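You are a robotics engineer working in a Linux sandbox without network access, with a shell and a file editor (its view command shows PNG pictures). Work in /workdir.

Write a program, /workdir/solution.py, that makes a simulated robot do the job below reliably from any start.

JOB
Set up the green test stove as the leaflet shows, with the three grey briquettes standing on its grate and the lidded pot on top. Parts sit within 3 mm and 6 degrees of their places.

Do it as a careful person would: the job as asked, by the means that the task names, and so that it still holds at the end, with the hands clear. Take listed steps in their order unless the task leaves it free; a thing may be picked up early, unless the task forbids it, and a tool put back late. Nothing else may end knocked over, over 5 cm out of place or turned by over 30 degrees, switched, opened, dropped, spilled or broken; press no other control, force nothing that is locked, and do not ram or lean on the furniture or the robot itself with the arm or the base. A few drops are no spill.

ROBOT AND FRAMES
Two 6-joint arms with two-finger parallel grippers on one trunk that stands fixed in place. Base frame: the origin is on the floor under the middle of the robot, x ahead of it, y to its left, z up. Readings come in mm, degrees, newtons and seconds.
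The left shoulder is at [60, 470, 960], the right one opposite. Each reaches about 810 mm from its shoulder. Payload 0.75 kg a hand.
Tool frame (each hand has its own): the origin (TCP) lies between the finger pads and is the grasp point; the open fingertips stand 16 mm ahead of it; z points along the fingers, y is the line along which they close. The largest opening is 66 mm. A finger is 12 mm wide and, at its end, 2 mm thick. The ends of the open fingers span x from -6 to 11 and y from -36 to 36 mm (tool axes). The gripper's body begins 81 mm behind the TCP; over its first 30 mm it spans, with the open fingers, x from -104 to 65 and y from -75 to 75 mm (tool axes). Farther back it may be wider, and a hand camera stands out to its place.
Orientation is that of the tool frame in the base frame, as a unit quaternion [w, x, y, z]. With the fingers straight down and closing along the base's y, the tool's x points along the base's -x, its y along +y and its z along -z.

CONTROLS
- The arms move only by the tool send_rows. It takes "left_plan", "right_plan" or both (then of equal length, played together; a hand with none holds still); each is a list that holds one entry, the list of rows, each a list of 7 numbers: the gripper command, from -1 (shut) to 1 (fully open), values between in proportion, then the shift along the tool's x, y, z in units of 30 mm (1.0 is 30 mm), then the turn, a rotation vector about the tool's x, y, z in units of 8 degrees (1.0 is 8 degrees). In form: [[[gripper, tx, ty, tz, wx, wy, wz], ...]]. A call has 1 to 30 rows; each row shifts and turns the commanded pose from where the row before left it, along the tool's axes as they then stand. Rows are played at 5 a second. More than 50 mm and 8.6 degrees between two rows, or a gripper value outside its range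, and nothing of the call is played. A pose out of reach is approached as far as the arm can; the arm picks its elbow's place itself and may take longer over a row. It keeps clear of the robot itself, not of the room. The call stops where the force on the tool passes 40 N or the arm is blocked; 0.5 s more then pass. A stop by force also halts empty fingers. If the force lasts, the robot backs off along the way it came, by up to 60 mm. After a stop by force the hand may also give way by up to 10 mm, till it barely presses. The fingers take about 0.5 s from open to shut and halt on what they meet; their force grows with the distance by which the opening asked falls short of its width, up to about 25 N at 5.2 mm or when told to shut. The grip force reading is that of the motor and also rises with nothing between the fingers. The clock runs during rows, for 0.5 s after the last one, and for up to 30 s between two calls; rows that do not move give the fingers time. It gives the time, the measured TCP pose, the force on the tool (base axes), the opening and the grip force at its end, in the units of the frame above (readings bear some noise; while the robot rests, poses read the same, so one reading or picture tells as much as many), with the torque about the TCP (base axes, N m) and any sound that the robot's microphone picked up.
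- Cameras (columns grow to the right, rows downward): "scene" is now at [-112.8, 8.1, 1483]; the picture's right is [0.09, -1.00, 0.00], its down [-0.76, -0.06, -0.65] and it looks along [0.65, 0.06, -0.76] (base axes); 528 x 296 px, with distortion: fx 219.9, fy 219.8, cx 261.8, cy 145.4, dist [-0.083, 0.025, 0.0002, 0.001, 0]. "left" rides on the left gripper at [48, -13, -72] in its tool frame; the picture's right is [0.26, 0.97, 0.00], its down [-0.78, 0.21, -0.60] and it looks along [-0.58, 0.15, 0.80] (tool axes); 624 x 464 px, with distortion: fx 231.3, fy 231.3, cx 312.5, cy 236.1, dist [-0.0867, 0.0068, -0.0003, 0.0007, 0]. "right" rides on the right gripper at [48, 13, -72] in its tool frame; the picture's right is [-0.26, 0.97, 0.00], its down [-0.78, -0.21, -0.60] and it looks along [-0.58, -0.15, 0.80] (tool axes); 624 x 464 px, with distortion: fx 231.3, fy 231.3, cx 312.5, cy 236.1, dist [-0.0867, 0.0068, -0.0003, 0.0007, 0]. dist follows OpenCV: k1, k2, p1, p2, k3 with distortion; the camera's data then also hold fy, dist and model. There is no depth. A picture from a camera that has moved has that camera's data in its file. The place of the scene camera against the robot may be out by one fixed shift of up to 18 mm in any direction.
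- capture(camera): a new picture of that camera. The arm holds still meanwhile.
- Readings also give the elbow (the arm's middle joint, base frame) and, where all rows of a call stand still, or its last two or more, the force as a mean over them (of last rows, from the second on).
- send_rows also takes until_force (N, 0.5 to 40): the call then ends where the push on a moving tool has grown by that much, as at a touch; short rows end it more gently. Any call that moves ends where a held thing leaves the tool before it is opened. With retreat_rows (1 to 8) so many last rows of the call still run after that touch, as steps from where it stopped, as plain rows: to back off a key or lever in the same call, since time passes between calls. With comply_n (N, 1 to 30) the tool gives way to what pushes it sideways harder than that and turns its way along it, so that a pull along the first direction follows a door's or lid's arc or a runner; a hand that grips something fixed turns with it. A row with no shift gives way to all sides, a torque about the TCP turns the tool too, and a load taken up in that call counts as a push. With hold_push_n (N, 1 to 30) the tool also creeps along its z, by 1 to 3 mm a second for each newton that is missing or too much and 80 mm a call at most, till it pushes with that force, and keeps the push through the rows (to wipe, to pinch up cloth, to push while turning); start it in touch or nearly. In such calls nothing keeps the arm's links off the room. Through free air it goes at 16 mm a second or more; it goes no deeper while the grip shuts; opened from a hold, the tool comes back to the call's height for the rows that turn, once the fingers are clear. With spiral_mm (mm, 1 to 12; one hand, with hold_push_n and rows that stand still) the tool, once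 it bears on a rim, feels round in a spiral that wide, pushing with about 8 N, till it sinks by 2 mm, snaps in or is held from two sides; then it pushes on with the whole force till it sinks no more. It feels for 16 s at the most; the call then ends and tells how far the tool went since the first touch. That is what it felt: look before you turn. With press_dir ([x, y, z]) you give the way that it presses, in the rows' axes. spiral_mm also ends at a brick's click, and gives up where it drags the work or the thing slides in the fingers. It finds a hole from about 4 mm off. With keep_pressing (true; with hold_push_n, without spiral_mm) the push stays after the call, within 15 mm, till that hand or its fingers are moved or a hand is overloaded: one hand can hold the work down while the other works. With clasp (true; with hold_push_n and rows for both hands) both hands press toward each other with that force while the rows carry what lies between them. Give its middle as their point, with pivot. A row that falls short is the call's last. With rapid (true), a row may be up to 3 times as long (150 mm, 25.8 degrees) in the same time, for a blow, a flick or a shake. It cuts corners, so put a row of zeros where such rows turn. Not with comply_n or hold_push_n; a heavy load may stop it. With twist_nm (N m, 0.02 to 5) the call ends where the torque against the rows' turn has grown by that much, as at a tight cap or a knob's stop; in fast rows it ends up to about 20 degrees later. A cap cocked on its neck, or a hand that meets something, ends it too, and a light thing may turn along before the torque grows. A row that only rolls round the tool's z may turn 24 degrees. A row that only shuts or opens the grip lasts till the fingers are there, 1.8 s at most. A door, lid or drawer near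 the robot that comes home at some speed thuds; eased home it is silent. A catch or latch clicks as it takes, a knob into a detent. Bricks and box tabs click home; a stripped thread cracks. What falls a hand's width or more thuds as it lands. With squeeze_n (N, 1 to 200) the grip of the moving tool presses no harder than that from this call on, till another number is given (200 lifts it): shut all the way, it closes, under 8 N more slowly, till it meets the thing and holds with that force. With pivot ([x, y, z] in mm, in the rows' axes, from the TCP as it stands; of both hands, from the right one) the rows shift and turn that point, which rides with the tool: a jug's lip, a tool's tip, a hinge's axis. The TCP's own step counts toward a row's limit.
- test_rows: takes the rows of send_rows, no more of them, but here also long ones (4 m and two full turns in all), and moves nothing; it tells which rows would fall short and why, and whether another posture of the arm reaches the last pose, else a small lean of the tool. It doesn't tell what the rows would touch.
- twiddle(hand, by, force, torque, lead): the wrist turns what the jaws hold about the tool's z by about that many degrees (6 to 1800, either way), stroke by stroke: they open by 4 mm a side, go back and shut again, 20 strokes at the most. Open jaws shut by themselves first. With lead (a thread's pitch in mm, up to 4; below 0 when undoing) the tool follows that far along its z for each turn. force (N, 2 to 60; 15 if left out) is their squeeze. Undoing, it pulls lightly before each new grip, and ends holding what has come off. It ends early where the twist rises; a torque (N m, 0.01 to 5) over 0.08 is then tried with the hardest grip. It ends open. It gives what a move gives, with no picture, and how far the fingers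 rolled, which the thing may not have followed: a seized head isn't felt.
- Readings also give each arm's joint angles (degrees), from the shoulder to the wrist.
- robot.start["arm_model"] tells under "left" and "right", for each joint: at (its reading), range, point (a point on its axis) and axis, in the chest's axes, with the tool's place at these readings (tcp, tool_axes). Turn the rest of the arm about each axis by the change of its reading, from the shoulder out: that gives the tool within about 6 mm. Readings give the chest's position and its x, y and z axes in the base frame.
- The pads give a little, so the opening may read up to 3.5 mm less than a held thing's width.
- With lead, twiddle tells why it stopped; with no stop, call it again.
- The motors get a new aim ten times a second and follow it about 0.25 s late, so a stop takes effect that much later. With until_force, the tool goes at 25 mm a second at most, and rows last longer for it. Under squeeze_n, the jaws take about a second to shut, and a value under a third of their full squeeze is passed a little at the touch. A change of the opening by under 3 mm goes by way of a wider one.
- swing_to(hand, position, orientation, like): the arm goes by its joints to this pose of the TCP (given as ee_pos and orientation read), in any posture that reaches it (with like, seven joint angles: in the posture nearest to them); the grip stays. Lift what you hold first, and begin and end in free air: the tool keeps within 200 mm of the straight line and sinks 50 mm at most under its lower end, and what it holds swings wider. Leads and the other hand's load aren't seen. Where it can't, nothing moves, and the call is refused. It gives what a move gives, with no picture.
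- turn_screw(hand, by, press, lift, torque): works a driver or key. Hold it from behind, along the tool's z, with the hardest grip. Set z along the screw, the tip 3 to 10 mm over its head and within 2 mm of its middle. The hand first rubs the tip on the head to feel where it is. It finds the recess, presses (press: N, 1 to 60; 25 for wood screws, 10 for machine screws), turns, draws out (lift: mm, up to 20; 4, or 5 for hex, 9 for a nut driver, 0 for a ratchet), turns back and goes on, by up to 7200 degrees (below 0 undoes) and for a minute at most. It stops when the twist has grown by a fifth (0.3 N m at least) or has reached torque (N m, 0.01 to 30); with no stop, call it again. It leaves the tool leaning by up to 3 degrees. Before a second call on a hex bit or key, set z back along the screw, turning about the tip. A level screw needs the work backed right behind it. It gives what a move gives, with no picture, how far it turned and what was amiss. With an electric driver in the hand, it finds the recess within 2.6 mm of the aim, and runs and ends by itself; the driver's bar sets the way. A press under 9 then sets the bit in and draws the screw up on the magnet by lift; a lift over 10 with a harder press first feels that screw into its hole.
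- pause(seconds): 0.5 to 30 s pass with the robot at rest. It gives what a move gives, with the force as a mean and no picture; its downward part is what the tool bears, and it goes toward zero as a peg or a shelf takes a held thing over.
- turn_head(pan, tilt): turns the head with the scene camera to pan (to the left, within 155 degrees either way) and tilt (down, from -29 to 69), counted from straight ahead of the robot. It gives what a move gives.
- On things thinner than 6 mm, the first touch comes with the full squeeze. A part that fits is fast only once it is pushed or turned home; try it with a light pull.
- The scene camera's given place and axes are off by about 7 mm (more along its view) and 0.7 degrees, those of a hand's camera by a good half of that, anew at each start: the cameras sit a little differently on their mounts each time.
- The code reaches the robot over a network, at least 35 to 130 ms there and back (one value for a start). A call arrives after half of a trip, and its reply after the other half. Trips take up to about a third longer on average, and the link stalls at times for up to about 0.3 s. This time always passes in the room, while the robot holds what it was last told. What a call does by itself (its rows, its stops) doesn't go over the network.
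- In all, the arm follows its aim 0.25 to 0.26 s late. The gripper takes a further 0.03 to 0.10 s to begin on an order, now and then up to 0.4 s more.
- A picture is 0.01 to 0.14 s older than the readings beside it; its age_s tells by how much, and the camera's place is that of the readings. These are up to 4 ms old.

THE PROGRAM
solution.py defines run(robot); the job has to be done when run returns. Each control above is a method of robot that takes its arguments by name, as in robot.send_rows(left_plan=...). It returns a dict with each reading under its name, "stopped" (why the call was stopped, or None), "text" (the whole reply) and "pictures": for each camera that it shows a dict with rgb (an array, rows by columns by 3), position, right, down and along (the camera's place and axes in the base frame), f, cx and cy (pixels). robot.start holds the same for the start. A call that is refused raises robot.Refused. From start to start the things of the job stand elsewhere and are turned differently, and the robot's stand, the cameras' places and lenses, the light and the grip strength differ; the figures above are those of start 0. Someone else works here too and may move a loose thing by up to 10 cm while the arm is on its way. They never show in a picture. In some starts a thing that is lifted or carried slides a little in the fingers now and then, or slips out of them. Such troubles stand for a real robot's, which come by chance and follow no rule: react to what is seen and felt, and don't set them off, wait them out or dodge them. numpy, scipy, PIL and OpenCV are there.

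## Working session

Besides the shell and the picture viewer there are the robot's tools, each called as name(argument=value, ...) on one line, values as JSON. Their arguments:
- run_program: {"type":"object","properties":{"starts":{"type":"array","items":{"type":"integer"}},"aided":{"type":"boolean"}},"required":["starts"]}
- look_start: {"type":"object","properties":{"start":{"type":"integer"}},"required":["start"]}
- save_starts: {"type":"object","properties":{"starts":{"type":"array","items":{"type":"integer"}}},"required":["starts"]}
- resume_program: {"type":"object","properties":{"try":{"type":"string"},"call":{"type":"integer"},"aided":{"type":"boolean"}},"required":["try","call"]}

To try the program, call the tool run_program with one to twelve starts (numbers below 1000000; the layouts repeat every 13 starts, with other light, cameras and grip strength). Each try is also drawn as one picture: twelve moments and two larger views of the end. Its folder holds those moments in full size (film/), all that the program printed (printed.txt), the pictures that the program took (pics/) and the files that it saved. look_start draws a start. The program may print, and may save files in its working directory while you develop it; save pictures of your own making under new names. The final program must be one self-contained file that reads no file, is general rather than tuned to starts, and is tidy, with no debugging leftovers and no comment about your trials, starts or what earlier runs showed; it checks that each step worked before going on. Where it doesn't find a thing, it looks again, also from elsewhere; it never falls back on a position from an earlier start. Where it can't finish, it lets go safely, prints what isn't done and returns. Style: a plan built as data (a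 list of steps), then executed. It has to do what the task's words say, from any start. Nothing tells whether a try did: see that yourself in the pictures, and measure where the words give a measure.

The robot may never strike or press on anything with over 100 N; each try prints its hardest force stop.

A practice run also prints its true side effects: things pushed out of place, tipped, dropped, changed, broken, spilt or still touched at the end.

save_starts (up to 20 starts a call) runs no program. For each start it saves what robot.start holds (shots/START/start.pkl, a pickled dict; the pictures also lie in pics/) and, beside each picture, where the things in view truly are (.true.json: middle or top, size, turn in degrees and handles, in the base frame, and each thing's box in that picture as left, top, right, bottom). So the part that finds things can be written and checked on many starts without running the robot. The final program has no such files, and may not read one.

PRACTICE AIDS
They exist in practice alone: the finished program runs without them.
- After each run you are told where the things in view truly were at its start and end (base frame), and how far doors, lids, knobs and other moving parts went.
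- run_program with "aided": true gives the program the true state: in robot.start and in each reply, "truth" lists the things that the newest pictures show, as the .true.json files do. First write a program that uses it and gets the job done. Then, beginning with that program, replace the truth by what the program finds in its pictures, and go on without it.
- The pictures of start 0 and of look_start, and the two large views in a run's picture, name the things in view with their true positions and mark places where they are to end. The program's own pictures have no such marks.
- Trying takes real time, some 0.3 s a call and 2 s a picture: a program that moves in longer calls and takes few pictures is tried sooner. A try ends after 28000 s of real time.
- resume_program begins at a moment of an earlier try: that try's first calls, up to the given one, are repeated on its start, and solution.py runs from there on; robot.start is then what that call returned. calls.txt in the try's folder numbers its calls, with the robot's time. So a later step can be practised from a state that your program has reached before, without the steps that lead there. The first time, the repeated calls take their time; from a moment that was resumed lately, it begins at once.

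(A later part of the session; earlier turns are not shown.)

```bash
cd /workdir && wc -l dev/p*.py dev/tail.py && cat dev/p1_geom.py dev/p2_parts.py
```

```text
  170 dev/p1_geom.py
   78 dev/p2_parts.py
  258 dev/p3_vision.py
   54 dev/p4_kin.py
  166 dev/p5_arm.py
  242 dev/p6_world.py
  277 dev/p7_clear.py
  277 dev/p8_job.py
   99 dev/tail.py
 1621 total
import math
from collections import namedtuple

import cv2
import numpy as np
from scipy.spatial.transform import Rotation

TABLE_Z = 750.0


# ---------------------------------------------------------------- rigid poses

def rot(axis, degrees):
    return Rotation.from_euler(axis, degrees, degrees=True).as_matrix()


def pose(p=(0, 0, 0), R=None):
    T = np.eye(4)
    T[:3, 3] = p
    if R is not None:
        T[:3, :3] = R
    return T


def flat(x, y, z, yaw=0.0):
    return pose((x, y, z), rot("z", yaw))


def inv(T):
    return pose(-T[:3, :3].T @ T[:3, 3], T[:3, :3].T)


def apply(T, points):
    """Points carried by a pose, or by each pose of a stack."""
    turned = np.asarray(points, float) @ np.swapaxes(T[..., :3, :3], -1, -2)
    return turned + (T[:3, 3] if T.ndim == 2 else T[..., None, :3, 3])


def shifted(T, d):
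    return pose(d) @ T


def nudged(T, twist):
    """T moved by a twist (mm, degrees) or a stack of them, in the outer axes and about its own origin."""
    twist = np.asarray(twist, float)
    moved = np.tile(T, twist.shape[:-1] + (1, 1))
    moved[..., :3, :3] = Rotation.from_rotvec(twist[..., 3:], degrees=True).as_matrix() @ T[:3, :3]
    moved[..., :3, 3] += twist[..., :3]
    return moved


def gap(A, B):
    """The twist that takes A to B."""
    turn = Rotation.from_matrix(B[:3, :3] @ A[:3, :3].T).as_rotvec(degrees=True)
    return np.r_[B[:3, 3] - A[:3, 3], turn]


def yaw_of(T):
    return math.degrees(math.atan2(T[1, 0] - T[0, 1], T[0, 0] + T[1, 1]))


def tilt_of(T):
    return math.degrees(math.acos(min(1.0, T[2, 2])))


def wrap(angle, period=360.0):
    return (angle + period / 2) % period - period / 2


def norm(v):
    return float(np.linalg.norm(v))


def unit(v):
    return v / np.maximum(np.linalg.norm(v, axis=-1, keepdims=True), 1e-9)


# ---------------------------------------------------------------- meshes

def sweep(rings, colours, closed):
    """Quads (corners, colour) that join a row of equal polygons."""
    rings = np.asarray(rings, float)
    n, m = rings.shape[:2]
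    colours = np.broadcast_to(np.asarray(colours, float), (m, 3))
    quads = [([rings[i, j], rings[(i + 1) % n, j], rings[(i + 1) % n, (j + 1) % m], rings[i, (j + 1) % m]], colours[j])
             for i in range(n if closed else n - 1) for j in range(m)]
    if not closed:
        for cap in (rings[0], rings[-1, ::-1]):
            quads += [([cap[0], cap[j], cap[j + 1], cap[min(j + 2, m - 1)]], colours[0]) for j in range(1, m - 1, 2)]
    return quads


def lathe(profile, colours, arc=None, step=7.5):
    """A profile of (radius, height), anticlockwise, turned about z: fully or through an arc."""
    angles = np.arange(0, 360, step) if arc is None else np.linspace(*arc, int(np.ceil((arc[1] - arc[0]) / step)) + 1)
    rings = [[(r * math.cos(a), r * math.sin(a), z) for r, z in profile] for a in np.radians(angles)]
    return sweep(rings, colours, arc is None)


def prism(profile, y0, y1, colours, T=np.eye(4)):
    """A convex profile of (x, z), anticlockwise, drawn out from y0 to y1."""
    return sweep([apply(T, [(x, y, z) for x, z in profile]) for y in (y0, y1)], colours, False)


def block(x0, x1, y0, y1, z0, z1, colours, T=np.eye(4)):
    return prism([(x0, z0), (x1, z0), (x1, z1), (x0, z1)], y0, y1, colours, T)


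class Mesh:
    """Coloured quads, with the edges that two of them share. The real thing may differ from it by rough mm."""

    def __init__(self, *solids, rough=0.5):
        self.rough, quads, edges = rough, [], []
        for solid in solids:
            sides = {}
            for corners, colour in solid:
                c = np.array(corners)
                if norm(np.cross(c[2] - c[0], c[3] - c[1])) < 1e-6:
                    continue
                for k in range(4):
                    ends = frozenset(tuple(np.round(c[i], 3)) for i in (k, (k + 1) % 4))
                    if len(ends) == 2:
                        sides.setdefault(ends, []).append((len(quads), k))
                quads.append((c, colour))
            edges += [(*s[0], s[1][0]) for s in sides.values() if len(s) == 2]
        self.quads = np.array([q for q, _ in quads])
        self.colours = np.array([c for _, c in quads])
        self.normals = unit(np.cross(self.quads[:, 2] - self.quads[:, 0], self.quads[:, 3] - self.quads[:, 1]))
        self.face, self.corner, self.other = np.array(edges).T
        self.ends = np.stack([self.quads[self.face, self.corner], self.quads[self.face, (self.corner + 1) % 4]], 1)
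        self.crease = (self.normals[self.face] * self.normals[self.other]).sum(1) < 0.8
        middles = self.ends.mean(1)
        circles = np.round(np.c_[np.hypot(middles[:, 0], middles[:, 1]), middles[:, 2]])
        _, circle, count = np.unique(circles, axis=0, return_inverse=True, return_counts=True)
        hollow = self.colours.sum(1) == 0
        self.telling = (count[circle.ravel()] < 36) | hollow[self.face] | hollow[self.other]    # not the same all round

    def outline(self, eye, spacing):
        """Points on the creases and contours that face an eye, with their directions and whether they tell the yaw."""
        sight = eye - self.ends.mean(1)
        a, b = ((self.normals[f] * sight).sum(1) > 0 for f in (self.face, self.other))
        shown = np.flatnonzero((a != b) | (self.crease & a))
        run = self.ends[shown, 1] - self.ends[shown, 0]
        reached = np.r_[0, np.cumsum(np.linalg.norm(run, axis=1))]
        marks = np.arange(spacing / 2, reached[-1], spacing)
        k = np.searchsorted(reached, marks) - 1
        part = (marks - reached[k]) / (reached[k + 1] - reached[k])
        return self.ends[shown[k], 0] + run[k] * part[:, None], unit(run[k]), self.telling[shown[k]]


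def cast(quads, rays):
    """For rays (x, y, 1) from the origin: the nearest quad that each meets (or -1), and its depth."""
    index = np.flatnonzero(quads[:, :, 2].min(1) > 5)
    corners = quads[index, :, :2] / quads[index, :, 2:]
    low, high = corners.min(1), corners.max(1)
    near = (high >= rays.min(0)).all(1) & (low <= rays.max(0)).all(1)
    index, corners, low, high = index[near], corners[near], low[near], high[near]
    r, q = np.nonzero((rays[:, :1] >= low[:, 0]) & (rays[:, :1] <= high[:, 0])
                      & (rays[:, 1:] >= low[:, 1]) & (rays[:, 1:] <= high[:, 1]))
    a = corners[q] - rays[r, None]
    b = np.roll(a, -1, 1)
    side = a[..., 0] * b[..., 1] - a[..., 1] * b[..., 0]
    within = (side >= -1e-12).all(1) | (side <= 1e-12).all(1)
    r, q = r[within], index[q[within]]
    n = np.cross(quads[q, 2] - quads[q, 0], quads[q, 3] - quads[q, 1])
    z = (n * quads[q, 0]).sum(1) / ((n[:, :2] * rays[r]).sum(1) + n[:, 2] + 1e-12)
    order = np.argsort(-z)
    face, depth = np.full(len(rays), -1), np.full(len(rays), np.inf)
    face[r[order]], depth[r[order]] = q[order], z[order]
    return face, depth


# ---------------------------------------------------------------- the parts (origin: middle of the underside)

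TABLE, IRON, WOOD, PAPER = (235, 85, 40), (62, 68, 74), (220, 190, 145), (230, 240, 230)
SHADOWED = (0, 0, 0)             # stands for a face whose shade cannot be foretold
THIRDS = (90, 210, 330)          # keys and notches; the stove's door lies at 270 degrees
DOOR_X, SILL_Z, DOOR_Z, LEDGE_Z, SEAT_Z, RIM_Z = 35.5, 5.0, 40.0, 50.5, 62.5, 68.3
RING_MID, RING_H, NOTCH_Z = 60.4, 75.0, 65.0
GRATE_T, CROTCH_Z, REST_H, POT_H, LIP_Z, RIDGE_X = 6.0, 11.7, 40.0, 60.0, 8.0, 58.0


def stove_mesh():
    green, olive, shade = (72, 112, 84), (110, 125, 80), (45, 80, 55)
    floor = lathe([(0, 0), (75, 0), (75, SILL_Z), (0, SILL_Z)], [olive, olive, SHADOWED, olive])
    top = lathe([(46, DOOR_Z), (75, DOOR_Z), (75, RIM_Z), (66.8, RIM_Z), (66.8, SEAT_Z), (53.4, SEAT_Z), (53.4, LEDGE_Z), (46, LEDGE_Z)],
                [SHADOWED, olive, green, shade, green, shade, (60, 98, 72), (52, 88, 62)])
    keys = [prism([(-8, SEAT_Z), (8, SEAT_Z), (5.2, 71.2), (-5.2, 71.2)], 55, 67, IRON, flat(0, 0, 0, a - 90)) for a in THIRDS]
    walls, jamb = [], math.degrees(math.acos(DOOR_X / 75))
    for first, last in ((-jamb, jamb), (180 - jamb, 180 + jamb), (37.5, 142.5)):
        angles = np.radians([last, *[a for a in np.arange(262.5, -90, -7.5) if first < a < last], first])
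        walls.append(sweep([[(75 * math.cos(a), 75 * math.sin(a), z) for a in angles] for z in (SILL_Z, DOOR_Z)],
                           [olive] * (len(angles) - 1) + [SHADOWED], False))
    return Mesh(floor, top, *walls, *keys)


def ring_mesh():
    colours = [(330, 185, 135), (330, 185, 135), (235, 165, 125), (290, 170, 120)]
    return Mesh(*[lathe([(55.6, low), (65.3, low), (65.3, high), (55.6, high)], colours, (a + first, a + last), 8.3)
                  for a in THIRDS for low, high, first, last in ((0, RING_H, 8.2, 111.8), (8, NOTCH_Z, -8.2, 8.2))])


def pot_mesh():
    wall = lathe([(0, 0), (57, 0), (57, POT_H), (55, POT_H), (55, 3), (0, 3)],
                 [(300, 130, 100), (330, 150, 120), (150, 160, 170), (190, 200, 215), (185, 205, 215), (185, 205, 215)])
    return Mesh(wall, *[block(56, 76.5, -15, 15, 41, 48.5, (50, 54, 58), flat(0, 0, 0, a)) for a in (0, 180)])


def pan_mesh():
    steel = (205, 230, 240)
    corners = ((1, -38, -1), (1, 69.5, 1), (-1, 69.5, 1), (-1, -38, -1))
    wall = [[(sx * (34 - d), y - sy * d, z) for d, z in ((0, 0), (0, 28.3), (2, 28.3), (2, 0))] for sx, y, sy in corners]
    return Mesh(sweep(wall, [(270, 170, 160), (215, 235, 245), (230, 260, 280), steel], True),
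                block(-32, 32, -36, 67.5, 0, 2, steel), block(-6.3, 6.3, -70, -38, 8, 26, WOOD), rough=0.8)


MESH = {
    "stove": stove_mesh(),
    "ring": ring_mesh(),
    "pot": pot_mesh(),
    "pan": pan_mesh(),
    "grate": Mesh(lathe([(0, 0), (52, 0), (52, GRATE_T), (0, GRATE_T)], IRON),
                  lathe([(0, GRATE_T), (6.2, GRATE_T), (6.2, 47.3), (0, 47.3)], IRON, step=22.5)),
    "briquette": Mesh(lathe([(0, 0), (12, 0), (17.7, 6.5), (17.7, 60), (16.4, 64.4), (0, 66)], (75, 80, 88), step=15), rough=1.5),
    "rest": Mesh(prism([(-12.7, CROTCH_Z), (12.7, CROTCH_Z), (19.2, REST_H), (-19.2, REST_H)], -7.9, 7.9, IRON),
                 block(-13, -7, -7.9, 7.9, 0, CROTCH_Z, IRON), block(7, 13, -7.9, 7.9, 0, CROTCH_Z, IRON)),
    "lid": Mesh(lathe([(0, 0), (53, 0), (53, LIP_Z), (59, LIP_Z), (59, 9), (0, 16.5)], (190, 210, 230)),
                lathe([(0, 15.5), (8.2, 15.5), (12.1, 34), (9.1, 37), (0, 37)], (55, 60, 66), step=22.5)),
    "leaflet": Mesh(prism([(-96.5, 0), (-93, 0), (RIDGE_X + 3.5, 265), (RIDGE_X, 265)], -210, 210, PAPER),
                    block(-93, 96.5, -210, 210, 0, 3, PAPER), rough=2.0),
}

# A finger's cross-sections, in tool axes: z, x from, x to, inner y, outer y.
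FINGER = [(16, -1, 8.8, 0, 1.9), (-39, -21.2, 19.7, 5.6, 26.4), (-49.4, -21.7, 29.3, 6.3, 25),
          (-56, -23.6, 23.5, 6.8, 28), (-58, -16.5, 20, 7, 28), (-81, -16.5, 20, 7.5, 28)]


def finger_solids(opening, sections=FINGER):
    return [sweep([[(x, side * (opening / 2 + y), z) for x, y in ((a, i), (b, i), (b, o), (a, o))][::side]
                   for z, a, b, i, o in sections], (45, 42, 44), False) for side in (1, -1)]


def finger_mesh(opening, sections):
    return Mesh(*finger_solids(opening, sections))


def hand_mesh(opening):
    return Mesh(*finger_solids(opening), block(-60, 15, -75, 75, -110, -80, IRON))
```

```bash
cd /workdir && cat dev/p3_vision.py dev/p4_kin.py
```

```text
# ---------------------------------------------------------------- fitting meshes to pictures

class Body:
    """A thing with a mesh and a believed pose."""

    def __init__(self, kind, T, mesh=None):
        self.kind, self.T, self.mesh = kind, T, mesh or MESH[kind]
        self.held = self.lost = False
        self.step = None                        # the step of the plan for which it was put in place
        self.votes = None                       # the evidence for each yaw, as long as that is unsure
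        self.match, self.seen = 0.0, 0          # in the latest fit: the share of edge points that matched, and their number

    def correct(self, step):
        self.T = nudged(self.T, step)


class Edges:
    """Points on a body's visible edges, with the change of colour expected across each."""

    def __init__(self, body, points, runs, change=None, vague=None):
        self.body, self.points, self.runs, self.change, self.vague = body, points, runs, change, vague

    def response(self, slope):
        """How well changes of colour suit the points. Where one side's colour is vague, any change counts in part."""
        size = np.linalg.norm(slope, axis=-1) + 1e-6
        along = np.maximum((slope * self.change).sum(-1), 0)
        return np.maximum(along * along / size, size * self.vague)


class View:
    """One picture with its camera."""

    def __init__(self, picture):
        self.rgb = np.asarray(picture["rgb"], np.float32)
        self.f = np.array([picture["f"], picture.get("fy", picture["f"])])
        self.centre = np.array([picture["cx"], picture["cy"]])
        self.dist = np.array(picture.get("dist", np.zeros(5)), float)
        axes = np.array([picture["right"], picture["down"], picture["along"]], float).T
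        self.T = pose(picture["position"], Rotation.from_matrix(axes).as_matrix())
        self.blurs = {}
        self.free = np.zeros(self.rgb.shape[:2], np.float32)
        self.free[2:-2, 2:-2] = 1
        radii = np.arange(0, 2.6, 0.02)
        growth = np.diff(radii * (1 + radii ** 2 * np.polyval(self.dist[[4, 1, 0]], radii ** 2))) / 0.02
        self.widest = radii[np.argmax(np.r_[growth, 0] < 0.25)]     # beyond this the lens model folds back

    def blurred(self, sigma):
        if sigma not in self.blurs:
            self.blurs[sigma] = cv2.GaussianBlur(self.rgb, (0, 0), sigma)
        return self.blurs[sigma]

    def pixels(self, rays):
        k1, k2, p1, p2, k3 = self.dist
        x, y = rays[..., 0], rays[..., 1]
        r2 = np.minimum(x * x + y * y, self.widest ** 2)
        gain = 1 + r2 * (k1 + r2 * (k2 + r2 * k3))
        bent = np.stack([x * gain + 2 * p1 * x * y + p2 * (r2 + 2 * x * x),
                         y * gain + 2 * p2 * x * y + p1 * (r2 + 2 * y * y)], -1)
        return bent * self.f + self.centre

    def rays(self, points):
        local = apply(inv(self.T), points)
        return local[..., :2] / np.maximum(local[..., 2:], 5.0)

    def sample(self, image, rays):
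        uv = self.pixels(rays).astype(np.float32)
        return cv2.remap(image, uv[..., 0], uv[..., 1], cv2.INTER_LINEAR)

    def shows(self, rays):
        return (self.sample(self.free, rays) > 0.99) & (np.linalg.norm(rays, axis=-1) < self.widest)

    def silhouette(self, mesh, T, margin):
        mask = np.zeros(self.free.shape, np.uint8)
        borders = np.linspace(mesh.quads, np.roll(mesh.quads, -1, 1), 5).transpose(1, 2, 0, 3).reshape(-1, 20, 3)
        for border in self.pixels(self.rays(apply(T, borders))):
            cv2.fillPoly(mask, [np.round(border).astype(np.int32)], 1)
        return cv2.dilate(mask, np.ones((2 * margin + 1,) * 2)) > 0

    def colours(self):
        """For each family of colours, where the picture has it."""
        red, green, blue = np.moveaxis(self.blurred(0.7) + 8, 2, 0)
        warmth, blueness = np.log(red / green), np.log(blue / green)
        table = (warmth > 0.8) & (blueness < 0.2)
        light = np.maximum(red, green) / (np.median(red[table]) if table.any() else 200)
        leafy = (warmth < -0.18) & (blueness < -0.05)
        return {"table": table, "green": leafy, "dark": (warmth < 0.6) & (light < 0.62) & (blueness < 0.45) & ~leafy,
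                "pale": (np.abs(warmth) < 0.3) & (np.abs(blueness) < 0.3) & (light > 0.55) & ~leafy,
                "clay": (warmth > 0.25) & (warmth < 0.8) & (blueness < -0.1) & (light > 0.4)}

    def across(self, points, ahead):
        """The rays to edge points and the unit normals of the edges in the picture."""
        rays = self.rays(points)
        return rays, unit(self.rays(ahead) - rays)[..., ::-1] * (1, -1)

    def edges(self, bodies, others=(), count=520, anywhere=False, telling=False):
        """The visible edges of some bodies, given the others that may hide them or lie behind."""
        if not bodies:
            return []
        everything = list(dict.fromkeys([*bodies, *others]))
        quads = np.concatenate([apply(inv(self.T) @ b.T, b.mesh.quads) for b in everything])
        paint = np.concatenate([b.mesh.colours * (0.5 + 0.5 * np.maximum(b.mesh.normals @ b.T[2, :3], -0.3))[:, None]
                                for b in everything] + [[TABLE]])
        found = []
        for body in bodies:
            eye = apply(inv(body.T), self.T[:3, 3])
            spacing = 2.0 * norm(eye) / self.f[0]
            points, runs, tells = body.mesh.outline(eye, spacing)
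            if telling:
                points, runs = np.r_[points[:1], points[tells]], np.r_[runs[:1], runs[tells]]
            elif len(points) > count:
                points, runs, _ = body.mesh.outline(eye, spacing * len(points) / count)
            rays, normals = self.across(apply(body.T, points), apply(body.T, points + 0.2 * runs))
            keep = np.linalg.norm(rays, axis=1) < self.widest if anywhere else self.shows(rays[None])[0]
            edge = Edges(body, points[:0], runs[:0])
            if keep.any():
                side = 1.2 * normals[keep] / self.f[0]
                face, depth = cast(quads, np.concatenate([rays[keep], rays[keep] + side, rays[keep] - side]))
                face, depth = face.reshape(3, -1), depth.reshape(3, -1)
                change = paint[face[1]] - paint[face[2]]
                contrast = np.linalg.norm(change, axis=1) / (paint[face[1]] + paint[face[2]] + 40).mean(1)
                good = (depth[0] > apply(inv(self.T) @ body.T, points[keep])[:, 2] - 0.8) & (contrast > 0.12)
                keep[keep] = good
                vague = np.maximum(0.3 * (face[1:] < 0), 0.8 * (paint[face[1:]].sum(2) == 0)).max(0)
                edge = Edges(body, points[keep], runs[keep], unit(change[good]), vague[good])
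            found.append(edge)
        return found

    def measure(self, edge, reach):
        """Looks up to reach pixels across each edge point: the rays found, the normals and the weights."""
        rays, normals = self.across(apply(edge.body.T, edge.points), apply(edge.body.T, edge.points + 0.2 * edge.runs))
        steps = np.arange(-reach - 1.5, reach + 1.6, 0.5)
        probes = rays[:, None] + normals[:, None] * (steps / self.f[0])[:, None]
        colours = self.sample(self.blurred(0.7), probes)
        response = edge.response((colours[:, 2:] - colours[:, :-2]).swapaxes(0, 1)).T
        strength = response / (colours[:, 1:-1].mean(2) + 40) * self.shows(probes)[:, 1:-1]
        middle = response[:, 1:-1]
        peak = (middle >= response[:, :-2]) & (middle > response[:, 2:]) & (strength[:, 1:-1] > 0.025)
        merit = peak * np.sqrt(np.clip(strength[:, 1:-1], 0, 0.3)) * np.exp(-0.5 * (steps[2:-2] / (0.8 * reach)) ** 2)
        k, rows = merit.argmax(1) + 1, np.arange(len(rays))
        before, at, after = (response[rows, k + i] for i in (-1, 0, 1))
        offset = steps[k + 1] + 0.25 * (before - after) / np.minimum(before - 2 * at + after, -1e-6)
        weight = (merit.max(1) > 0) * np.clip(strength[rows, k] / 0.12, 0, 1)
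        return rays + normals * (np.where(weight > 0, offset, 0) / self.f[0])[:, None], normals, weight

    def residuals(self, edge, found, normals):
        """How far (pixels) edge points lie from what was found, and the derivatives by the body's and camera's twists."""
        world = apply(edge.body.T, edge.points)
        local = apply(inv(self.T), world)
        depth = np.maximum(local[:, 2:], 5.0)
        rays = local[:, :2] / depth
        slope = np.c_[normals, -(normals * rays).sum(1)] * self.f[0] / depth @ self.T[:3, :3].T
        J = np.c_[slope, np.radians(np.cross(world - edge.body.T[:3, 3], slope)),
                  -slope, -np.radians(np.cross(world - self.T[:3, 3], slope))]
        J[:, 6:] *= not edge.body.held
        return ((rays - found) * normals).sum(1) * self.f[0], J

    def slack(self, body):
        """Within how many pixels a body's edges can be expected to fit."""
        return max(1.0, body.mesh.rough * self.f[0] / norm(body.T[:3, 3] - self.T[:3, 3]))

    def leeway(self, edge, prior):
        """By how many pixels an edge may be off, given the covariance of the body's and the camera's twists."""
        J = self.residuals(edge, *self.measure(edge, 1)[:2])[1]
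        return math.sqrt(np.mean((J @ prior * J).sum(1)))

    def fit(self, bodies, others, prior):
        """Moves the bodies and the camera till the edges lie on those in the picture. Held bodies ride with the camera.

        prior is the covariance of their twists, the camera's last. Gives the covariance after the fit.
        """
        riders = [b for b in dict.fromkeys([*bodies, *others]) if b.held]
        columns = [np.r_[6 * i:6 * i + 6, len(prior) - 6:len(prior)] for i in range(len(bodies))]
        stiffness, moved = np.linalg.inv(prior), np.zeros(len(prior))
        edges = self.edges(bodies, others)
        widest = np.clip([2.5 * self.leeway(e, prior[np.ix_(c, c)]) if len(e.points) else 0 for e, c in zip(edges, columns)], 3, 20)
        for turn in range(3 + math.ceil(math.log(widest.max() / 2, 1.5))):
            if turn % 3 == 2:
                edges = self.edges(bodies, others)
            reaches = np.maximum(np.round(2 * widest / 1.5 ** max(turn - 1, 0)) / 2, [round(2 * self.slack(b)) for b in bodies])
            measured = [(e, c, r, self.measure(e, r)) for e, c, r in zip(edges, columns, reaches) if len(e.points)]
            for _ in range(3):
                H, g = stiffness.copy(), stiffness @ moved
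                for edge, c, reach, (found, normals, weight) in measured:
                    error, J = self.residuals(edge, found, normals)
                    weight = 0.7 * weight / (1 + (error / (0.35 * reach)) ** 2) ** 2 / self.slack(edge.body) ** 2
                    H[np.ix_(c, c)] += J.T @ (J * weight[:, None])
                    g[c] += J.T @ (weight * error)
                step = -np.linalg.solve(H, g)
                moved += step
                for body, c in zip(bodies, columns):
                    body.correct(step[c[:6]])
                before, self.T = self.T, nudged(self.T, step[-6:])
                for body in riders:
                    body.T = self.T @ inv(before) @ body.T
        for edge in self.edges(bodies, others):
            body = edge.body
            body.match, body.seen = 0.0, len(edge.points)
            if body.seen:
                found, normals, weight = self.measure(edge, round(3 * self.slack(body)))
                body.match = float(np.mean((np.abs(self.residuals(edge, found, normals)[0]) < self.slack(body)) & (weight > 0)))
        return np.linalg.inv(H)

    def scores(self, edge, poses, gauge):
        """How well a body's edges, blurred by gauge pixels, suit the picture at each of a stack of poses."""
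        rays, normals = self.across(apply(poses, edge.points), apply(poses, edge.points + 0.2 * edge.runs))
        a, b = (self.sample(self.blurred(0.8 * gauge), rays + normals * side * gauge / self.f[0]) for side in (1, -1))
        strength = np.minimum(edge.response(a - b) / ((a + b).mean(2) / 2 + 40), 0.5)
        shown = self.shows(rays)
        return (np.sqrt(strength) * shown).sum(1) / np.maximum(shown.sum(1), 0.5 * len(edge.points))

    def search(self, bodies, others, pivot, prior, gauges=(5, 3, 2, 1)):
        """The rigid motion of some bodies, drawn as a twist about a pivot, that best suits the picture."""
        edges = [e for e in self.edges(bodies, others, 110, True) if len(e.points) > 8]
        random = np.random.default_rng(0)
        best = np.zeros((1, 6))
        for turn, gauge in enumerate(gauges):
            count, scatter = (1000, 0.3 * 0.55 ** turn) if turn else (3000, 1.2)
            twists = np.r_[best, best[random.integers(len(best), size=count)]
                           + scatter * random.multivariate_normal(np.zeros(6), prior, count)]
            motions = nudged(pivot, twists) @ inv(pivot)
            total = np.zeros(len(twists))
            for edge in edges:
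                total += len(edge.points) * self.scores(edge, motions @ edge.body.T, gauge)
            best = twists[np.argsort(-total)[:60 // (turn + 1)]]
        return nudged(pivot, best[0]) @ inv(pivot)

    def scan(self, body, others, radius, yaws):
        """The best of the places and turns round a body's pose, with its score."""
        home = body.T
        pixel = norm(home[:3, 3] - self.T[:3, 3]) / self.f[0]
        stride = max(1.3 * pixel, radius / 8)
        span = np.arange(-math.ceil(radius / stride), math.ceil(radius / stride) + 1) * stride
        shifts = np.array([(x, y, 0, 0, 0, 0) for x in span for y in span if math.hypot(x, y) <= radius + stride / 2])
        best = (-1.0, home)
        for yaw in yaws:
            body.T = nudged(home, (0, 0, 0, 0, 0, yaw))
            edge = self.edges([body], others, 180, True)[0]
            if len(edge.points) > 8:
                poses = nudged(body.T, shifts)
                scores = self.scores(edge, poses, max(1, round(0.6 * stride / pixel)))
                best = max(best, (scores.max(), poses[scores.argmax()]), key=lambda entry: entry[0])
        body.T = home
        return best

    def evidence(self, body, others, yaws):
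        """For each yaw of a nearly round body: how much its keys, notches or handles speak for it."""
        home, votes = body.T, np.zeros(len(yaws))
        pixel = norm(home[:3, 3] - self.T[:3, 3]) / self.f[0]
        others = [b for b in others if norm(b.T[:3, 3] - home[:3, 3]) < 170]
        for i, yaw in enumerate(yaws):
            body.T = nudged(home, (0, 0, 0, 0, 0, yaw - yaw_of(home)))
            edge = self.edges([body], others, telling=True)[0]
            if len(edge.points) > 3:
                votes[i] = (self.scores(edge, body.T[None], max(1, round(0.9 / pixel)))[0] - 0.2) * 2 * len(edge.points)
        body.T = home
        return votes


# ---------------------------------------------------------------- the arm's geometry

UPPER, CRANK, FORE, WRIST = 300.0, 59.5, 300.0, 199.7
SHOULDER = {"left": np.array([60.0, 470.0, 960.0]), "right": np.array([60.0, -470.0, 960.0])}
JOINT_LOW = np.array([-170, -95, 24, -150, 10, -170])
JOINT_HIGH = np.array([170, 68, 165, 150, 120, 170])


def turns(axis, degrees, offset=(0, 0, 0)):
    """Poses turned about y or z by an angle or by each of an array of angles."""
    c, s = np.cos(np.radians(degrees)), np.sin(np.radians(degrees))
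    a, b = (0, 1) if axis == "z" else (2, 0)
    T = np.tile(pose(offset), np.shape(degrees) + (1, 1))
    T[..., a, a], T[..., a, b], T[..., b, a], T[..., b, b] = c, -s, s, c
    return T


def links(side, q):
    """The frames after each joint, the last of them at the TCP."""
    T, frames = pose(SHOULDER[side]), []
    offsets = [(0, 0, 0), (0, 0, 0), (CRANK, 0, UPPER), (0, 0, FORE), (0, 0, 0), (0, 0, WRIST)]
    for axis, angle, offset in zip("zyyzyz", np.moveaxis(q, -1, 0), offsets):
        T = T @ turns(axis, angle, offset)
        frames.append(T)
    return frames


def joints(side, T):
    """The joint angles (elbow up) for a pose or a stack of poses; NaN where it is out of reach."""
    R = T[..., :3, :3]
    w = T[..., :3, 3] - WRIST * R[..., :, 2] - SHOULDER[side]
    out, upper, crank = np.hypot(w[..., 0], w[..., 1]), math.hypot(UPPER, CRANK), math.atan2(CRANK, UPPER)
    cos = (out ** 2 + w[..., 2] ** 2 - upper ** 2 - FORE ** 2) / (2 * upper * FORE)
    bend = np.arccos(np.where(np.abs(cos) <= 1, cos, np.nan))
    lean = np.arctan2(out, w[..., 2]) - np.arctan2(FORE * np.sin(bend), upper + FORE * np.cos(bend))
    q1, q2, q3 = np.degrees([np.arctan2(w[..., 1], w[..., 0]), lean - crank, bend + crank])
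    W = np.swapaxes(turns("z", q1) @ turns("y", q2 + q3), -1, -2)[..., :3, :3] @ R
    wrist = np.degrees([np.arctan2(W[..., 1, 2], W[..., 0, 2]), np.arccos(np.clip(W[..., 2, 2], -1, 1)),
                        np.arctan2(W[..., 2, 1], -W[..., 2, 0])])
    return np.stack([q1, q2, q3, *wrist], -1)


def strain(q):
    """A cost that grows as joints near their limits, and is infinite out of reach."""
    room = np.nan_to_num(np.minimum(q - JOINT_LOW, JOINT_HIGH - q), nan=-1)
    cost = 3 * (np.maximum(1 - room / (20, 15, 22, 60, 20, 50), 0) ** 2).sum(-1) + ((q[..., 3] / 90) ** 2 + (q[..., 5] / 250) ** 2)
    return np.where(room.min(-1) > 2, cost, np.inf)


def pointing(heading, pitch=0.0):
    """Fingers down, then leant by pitch so that they point toward the heading; they close across it."""
    return rot("z", heading) @ rot("y", -pitch) @ np.diag([-1.0, 1.0, -1.0])
```

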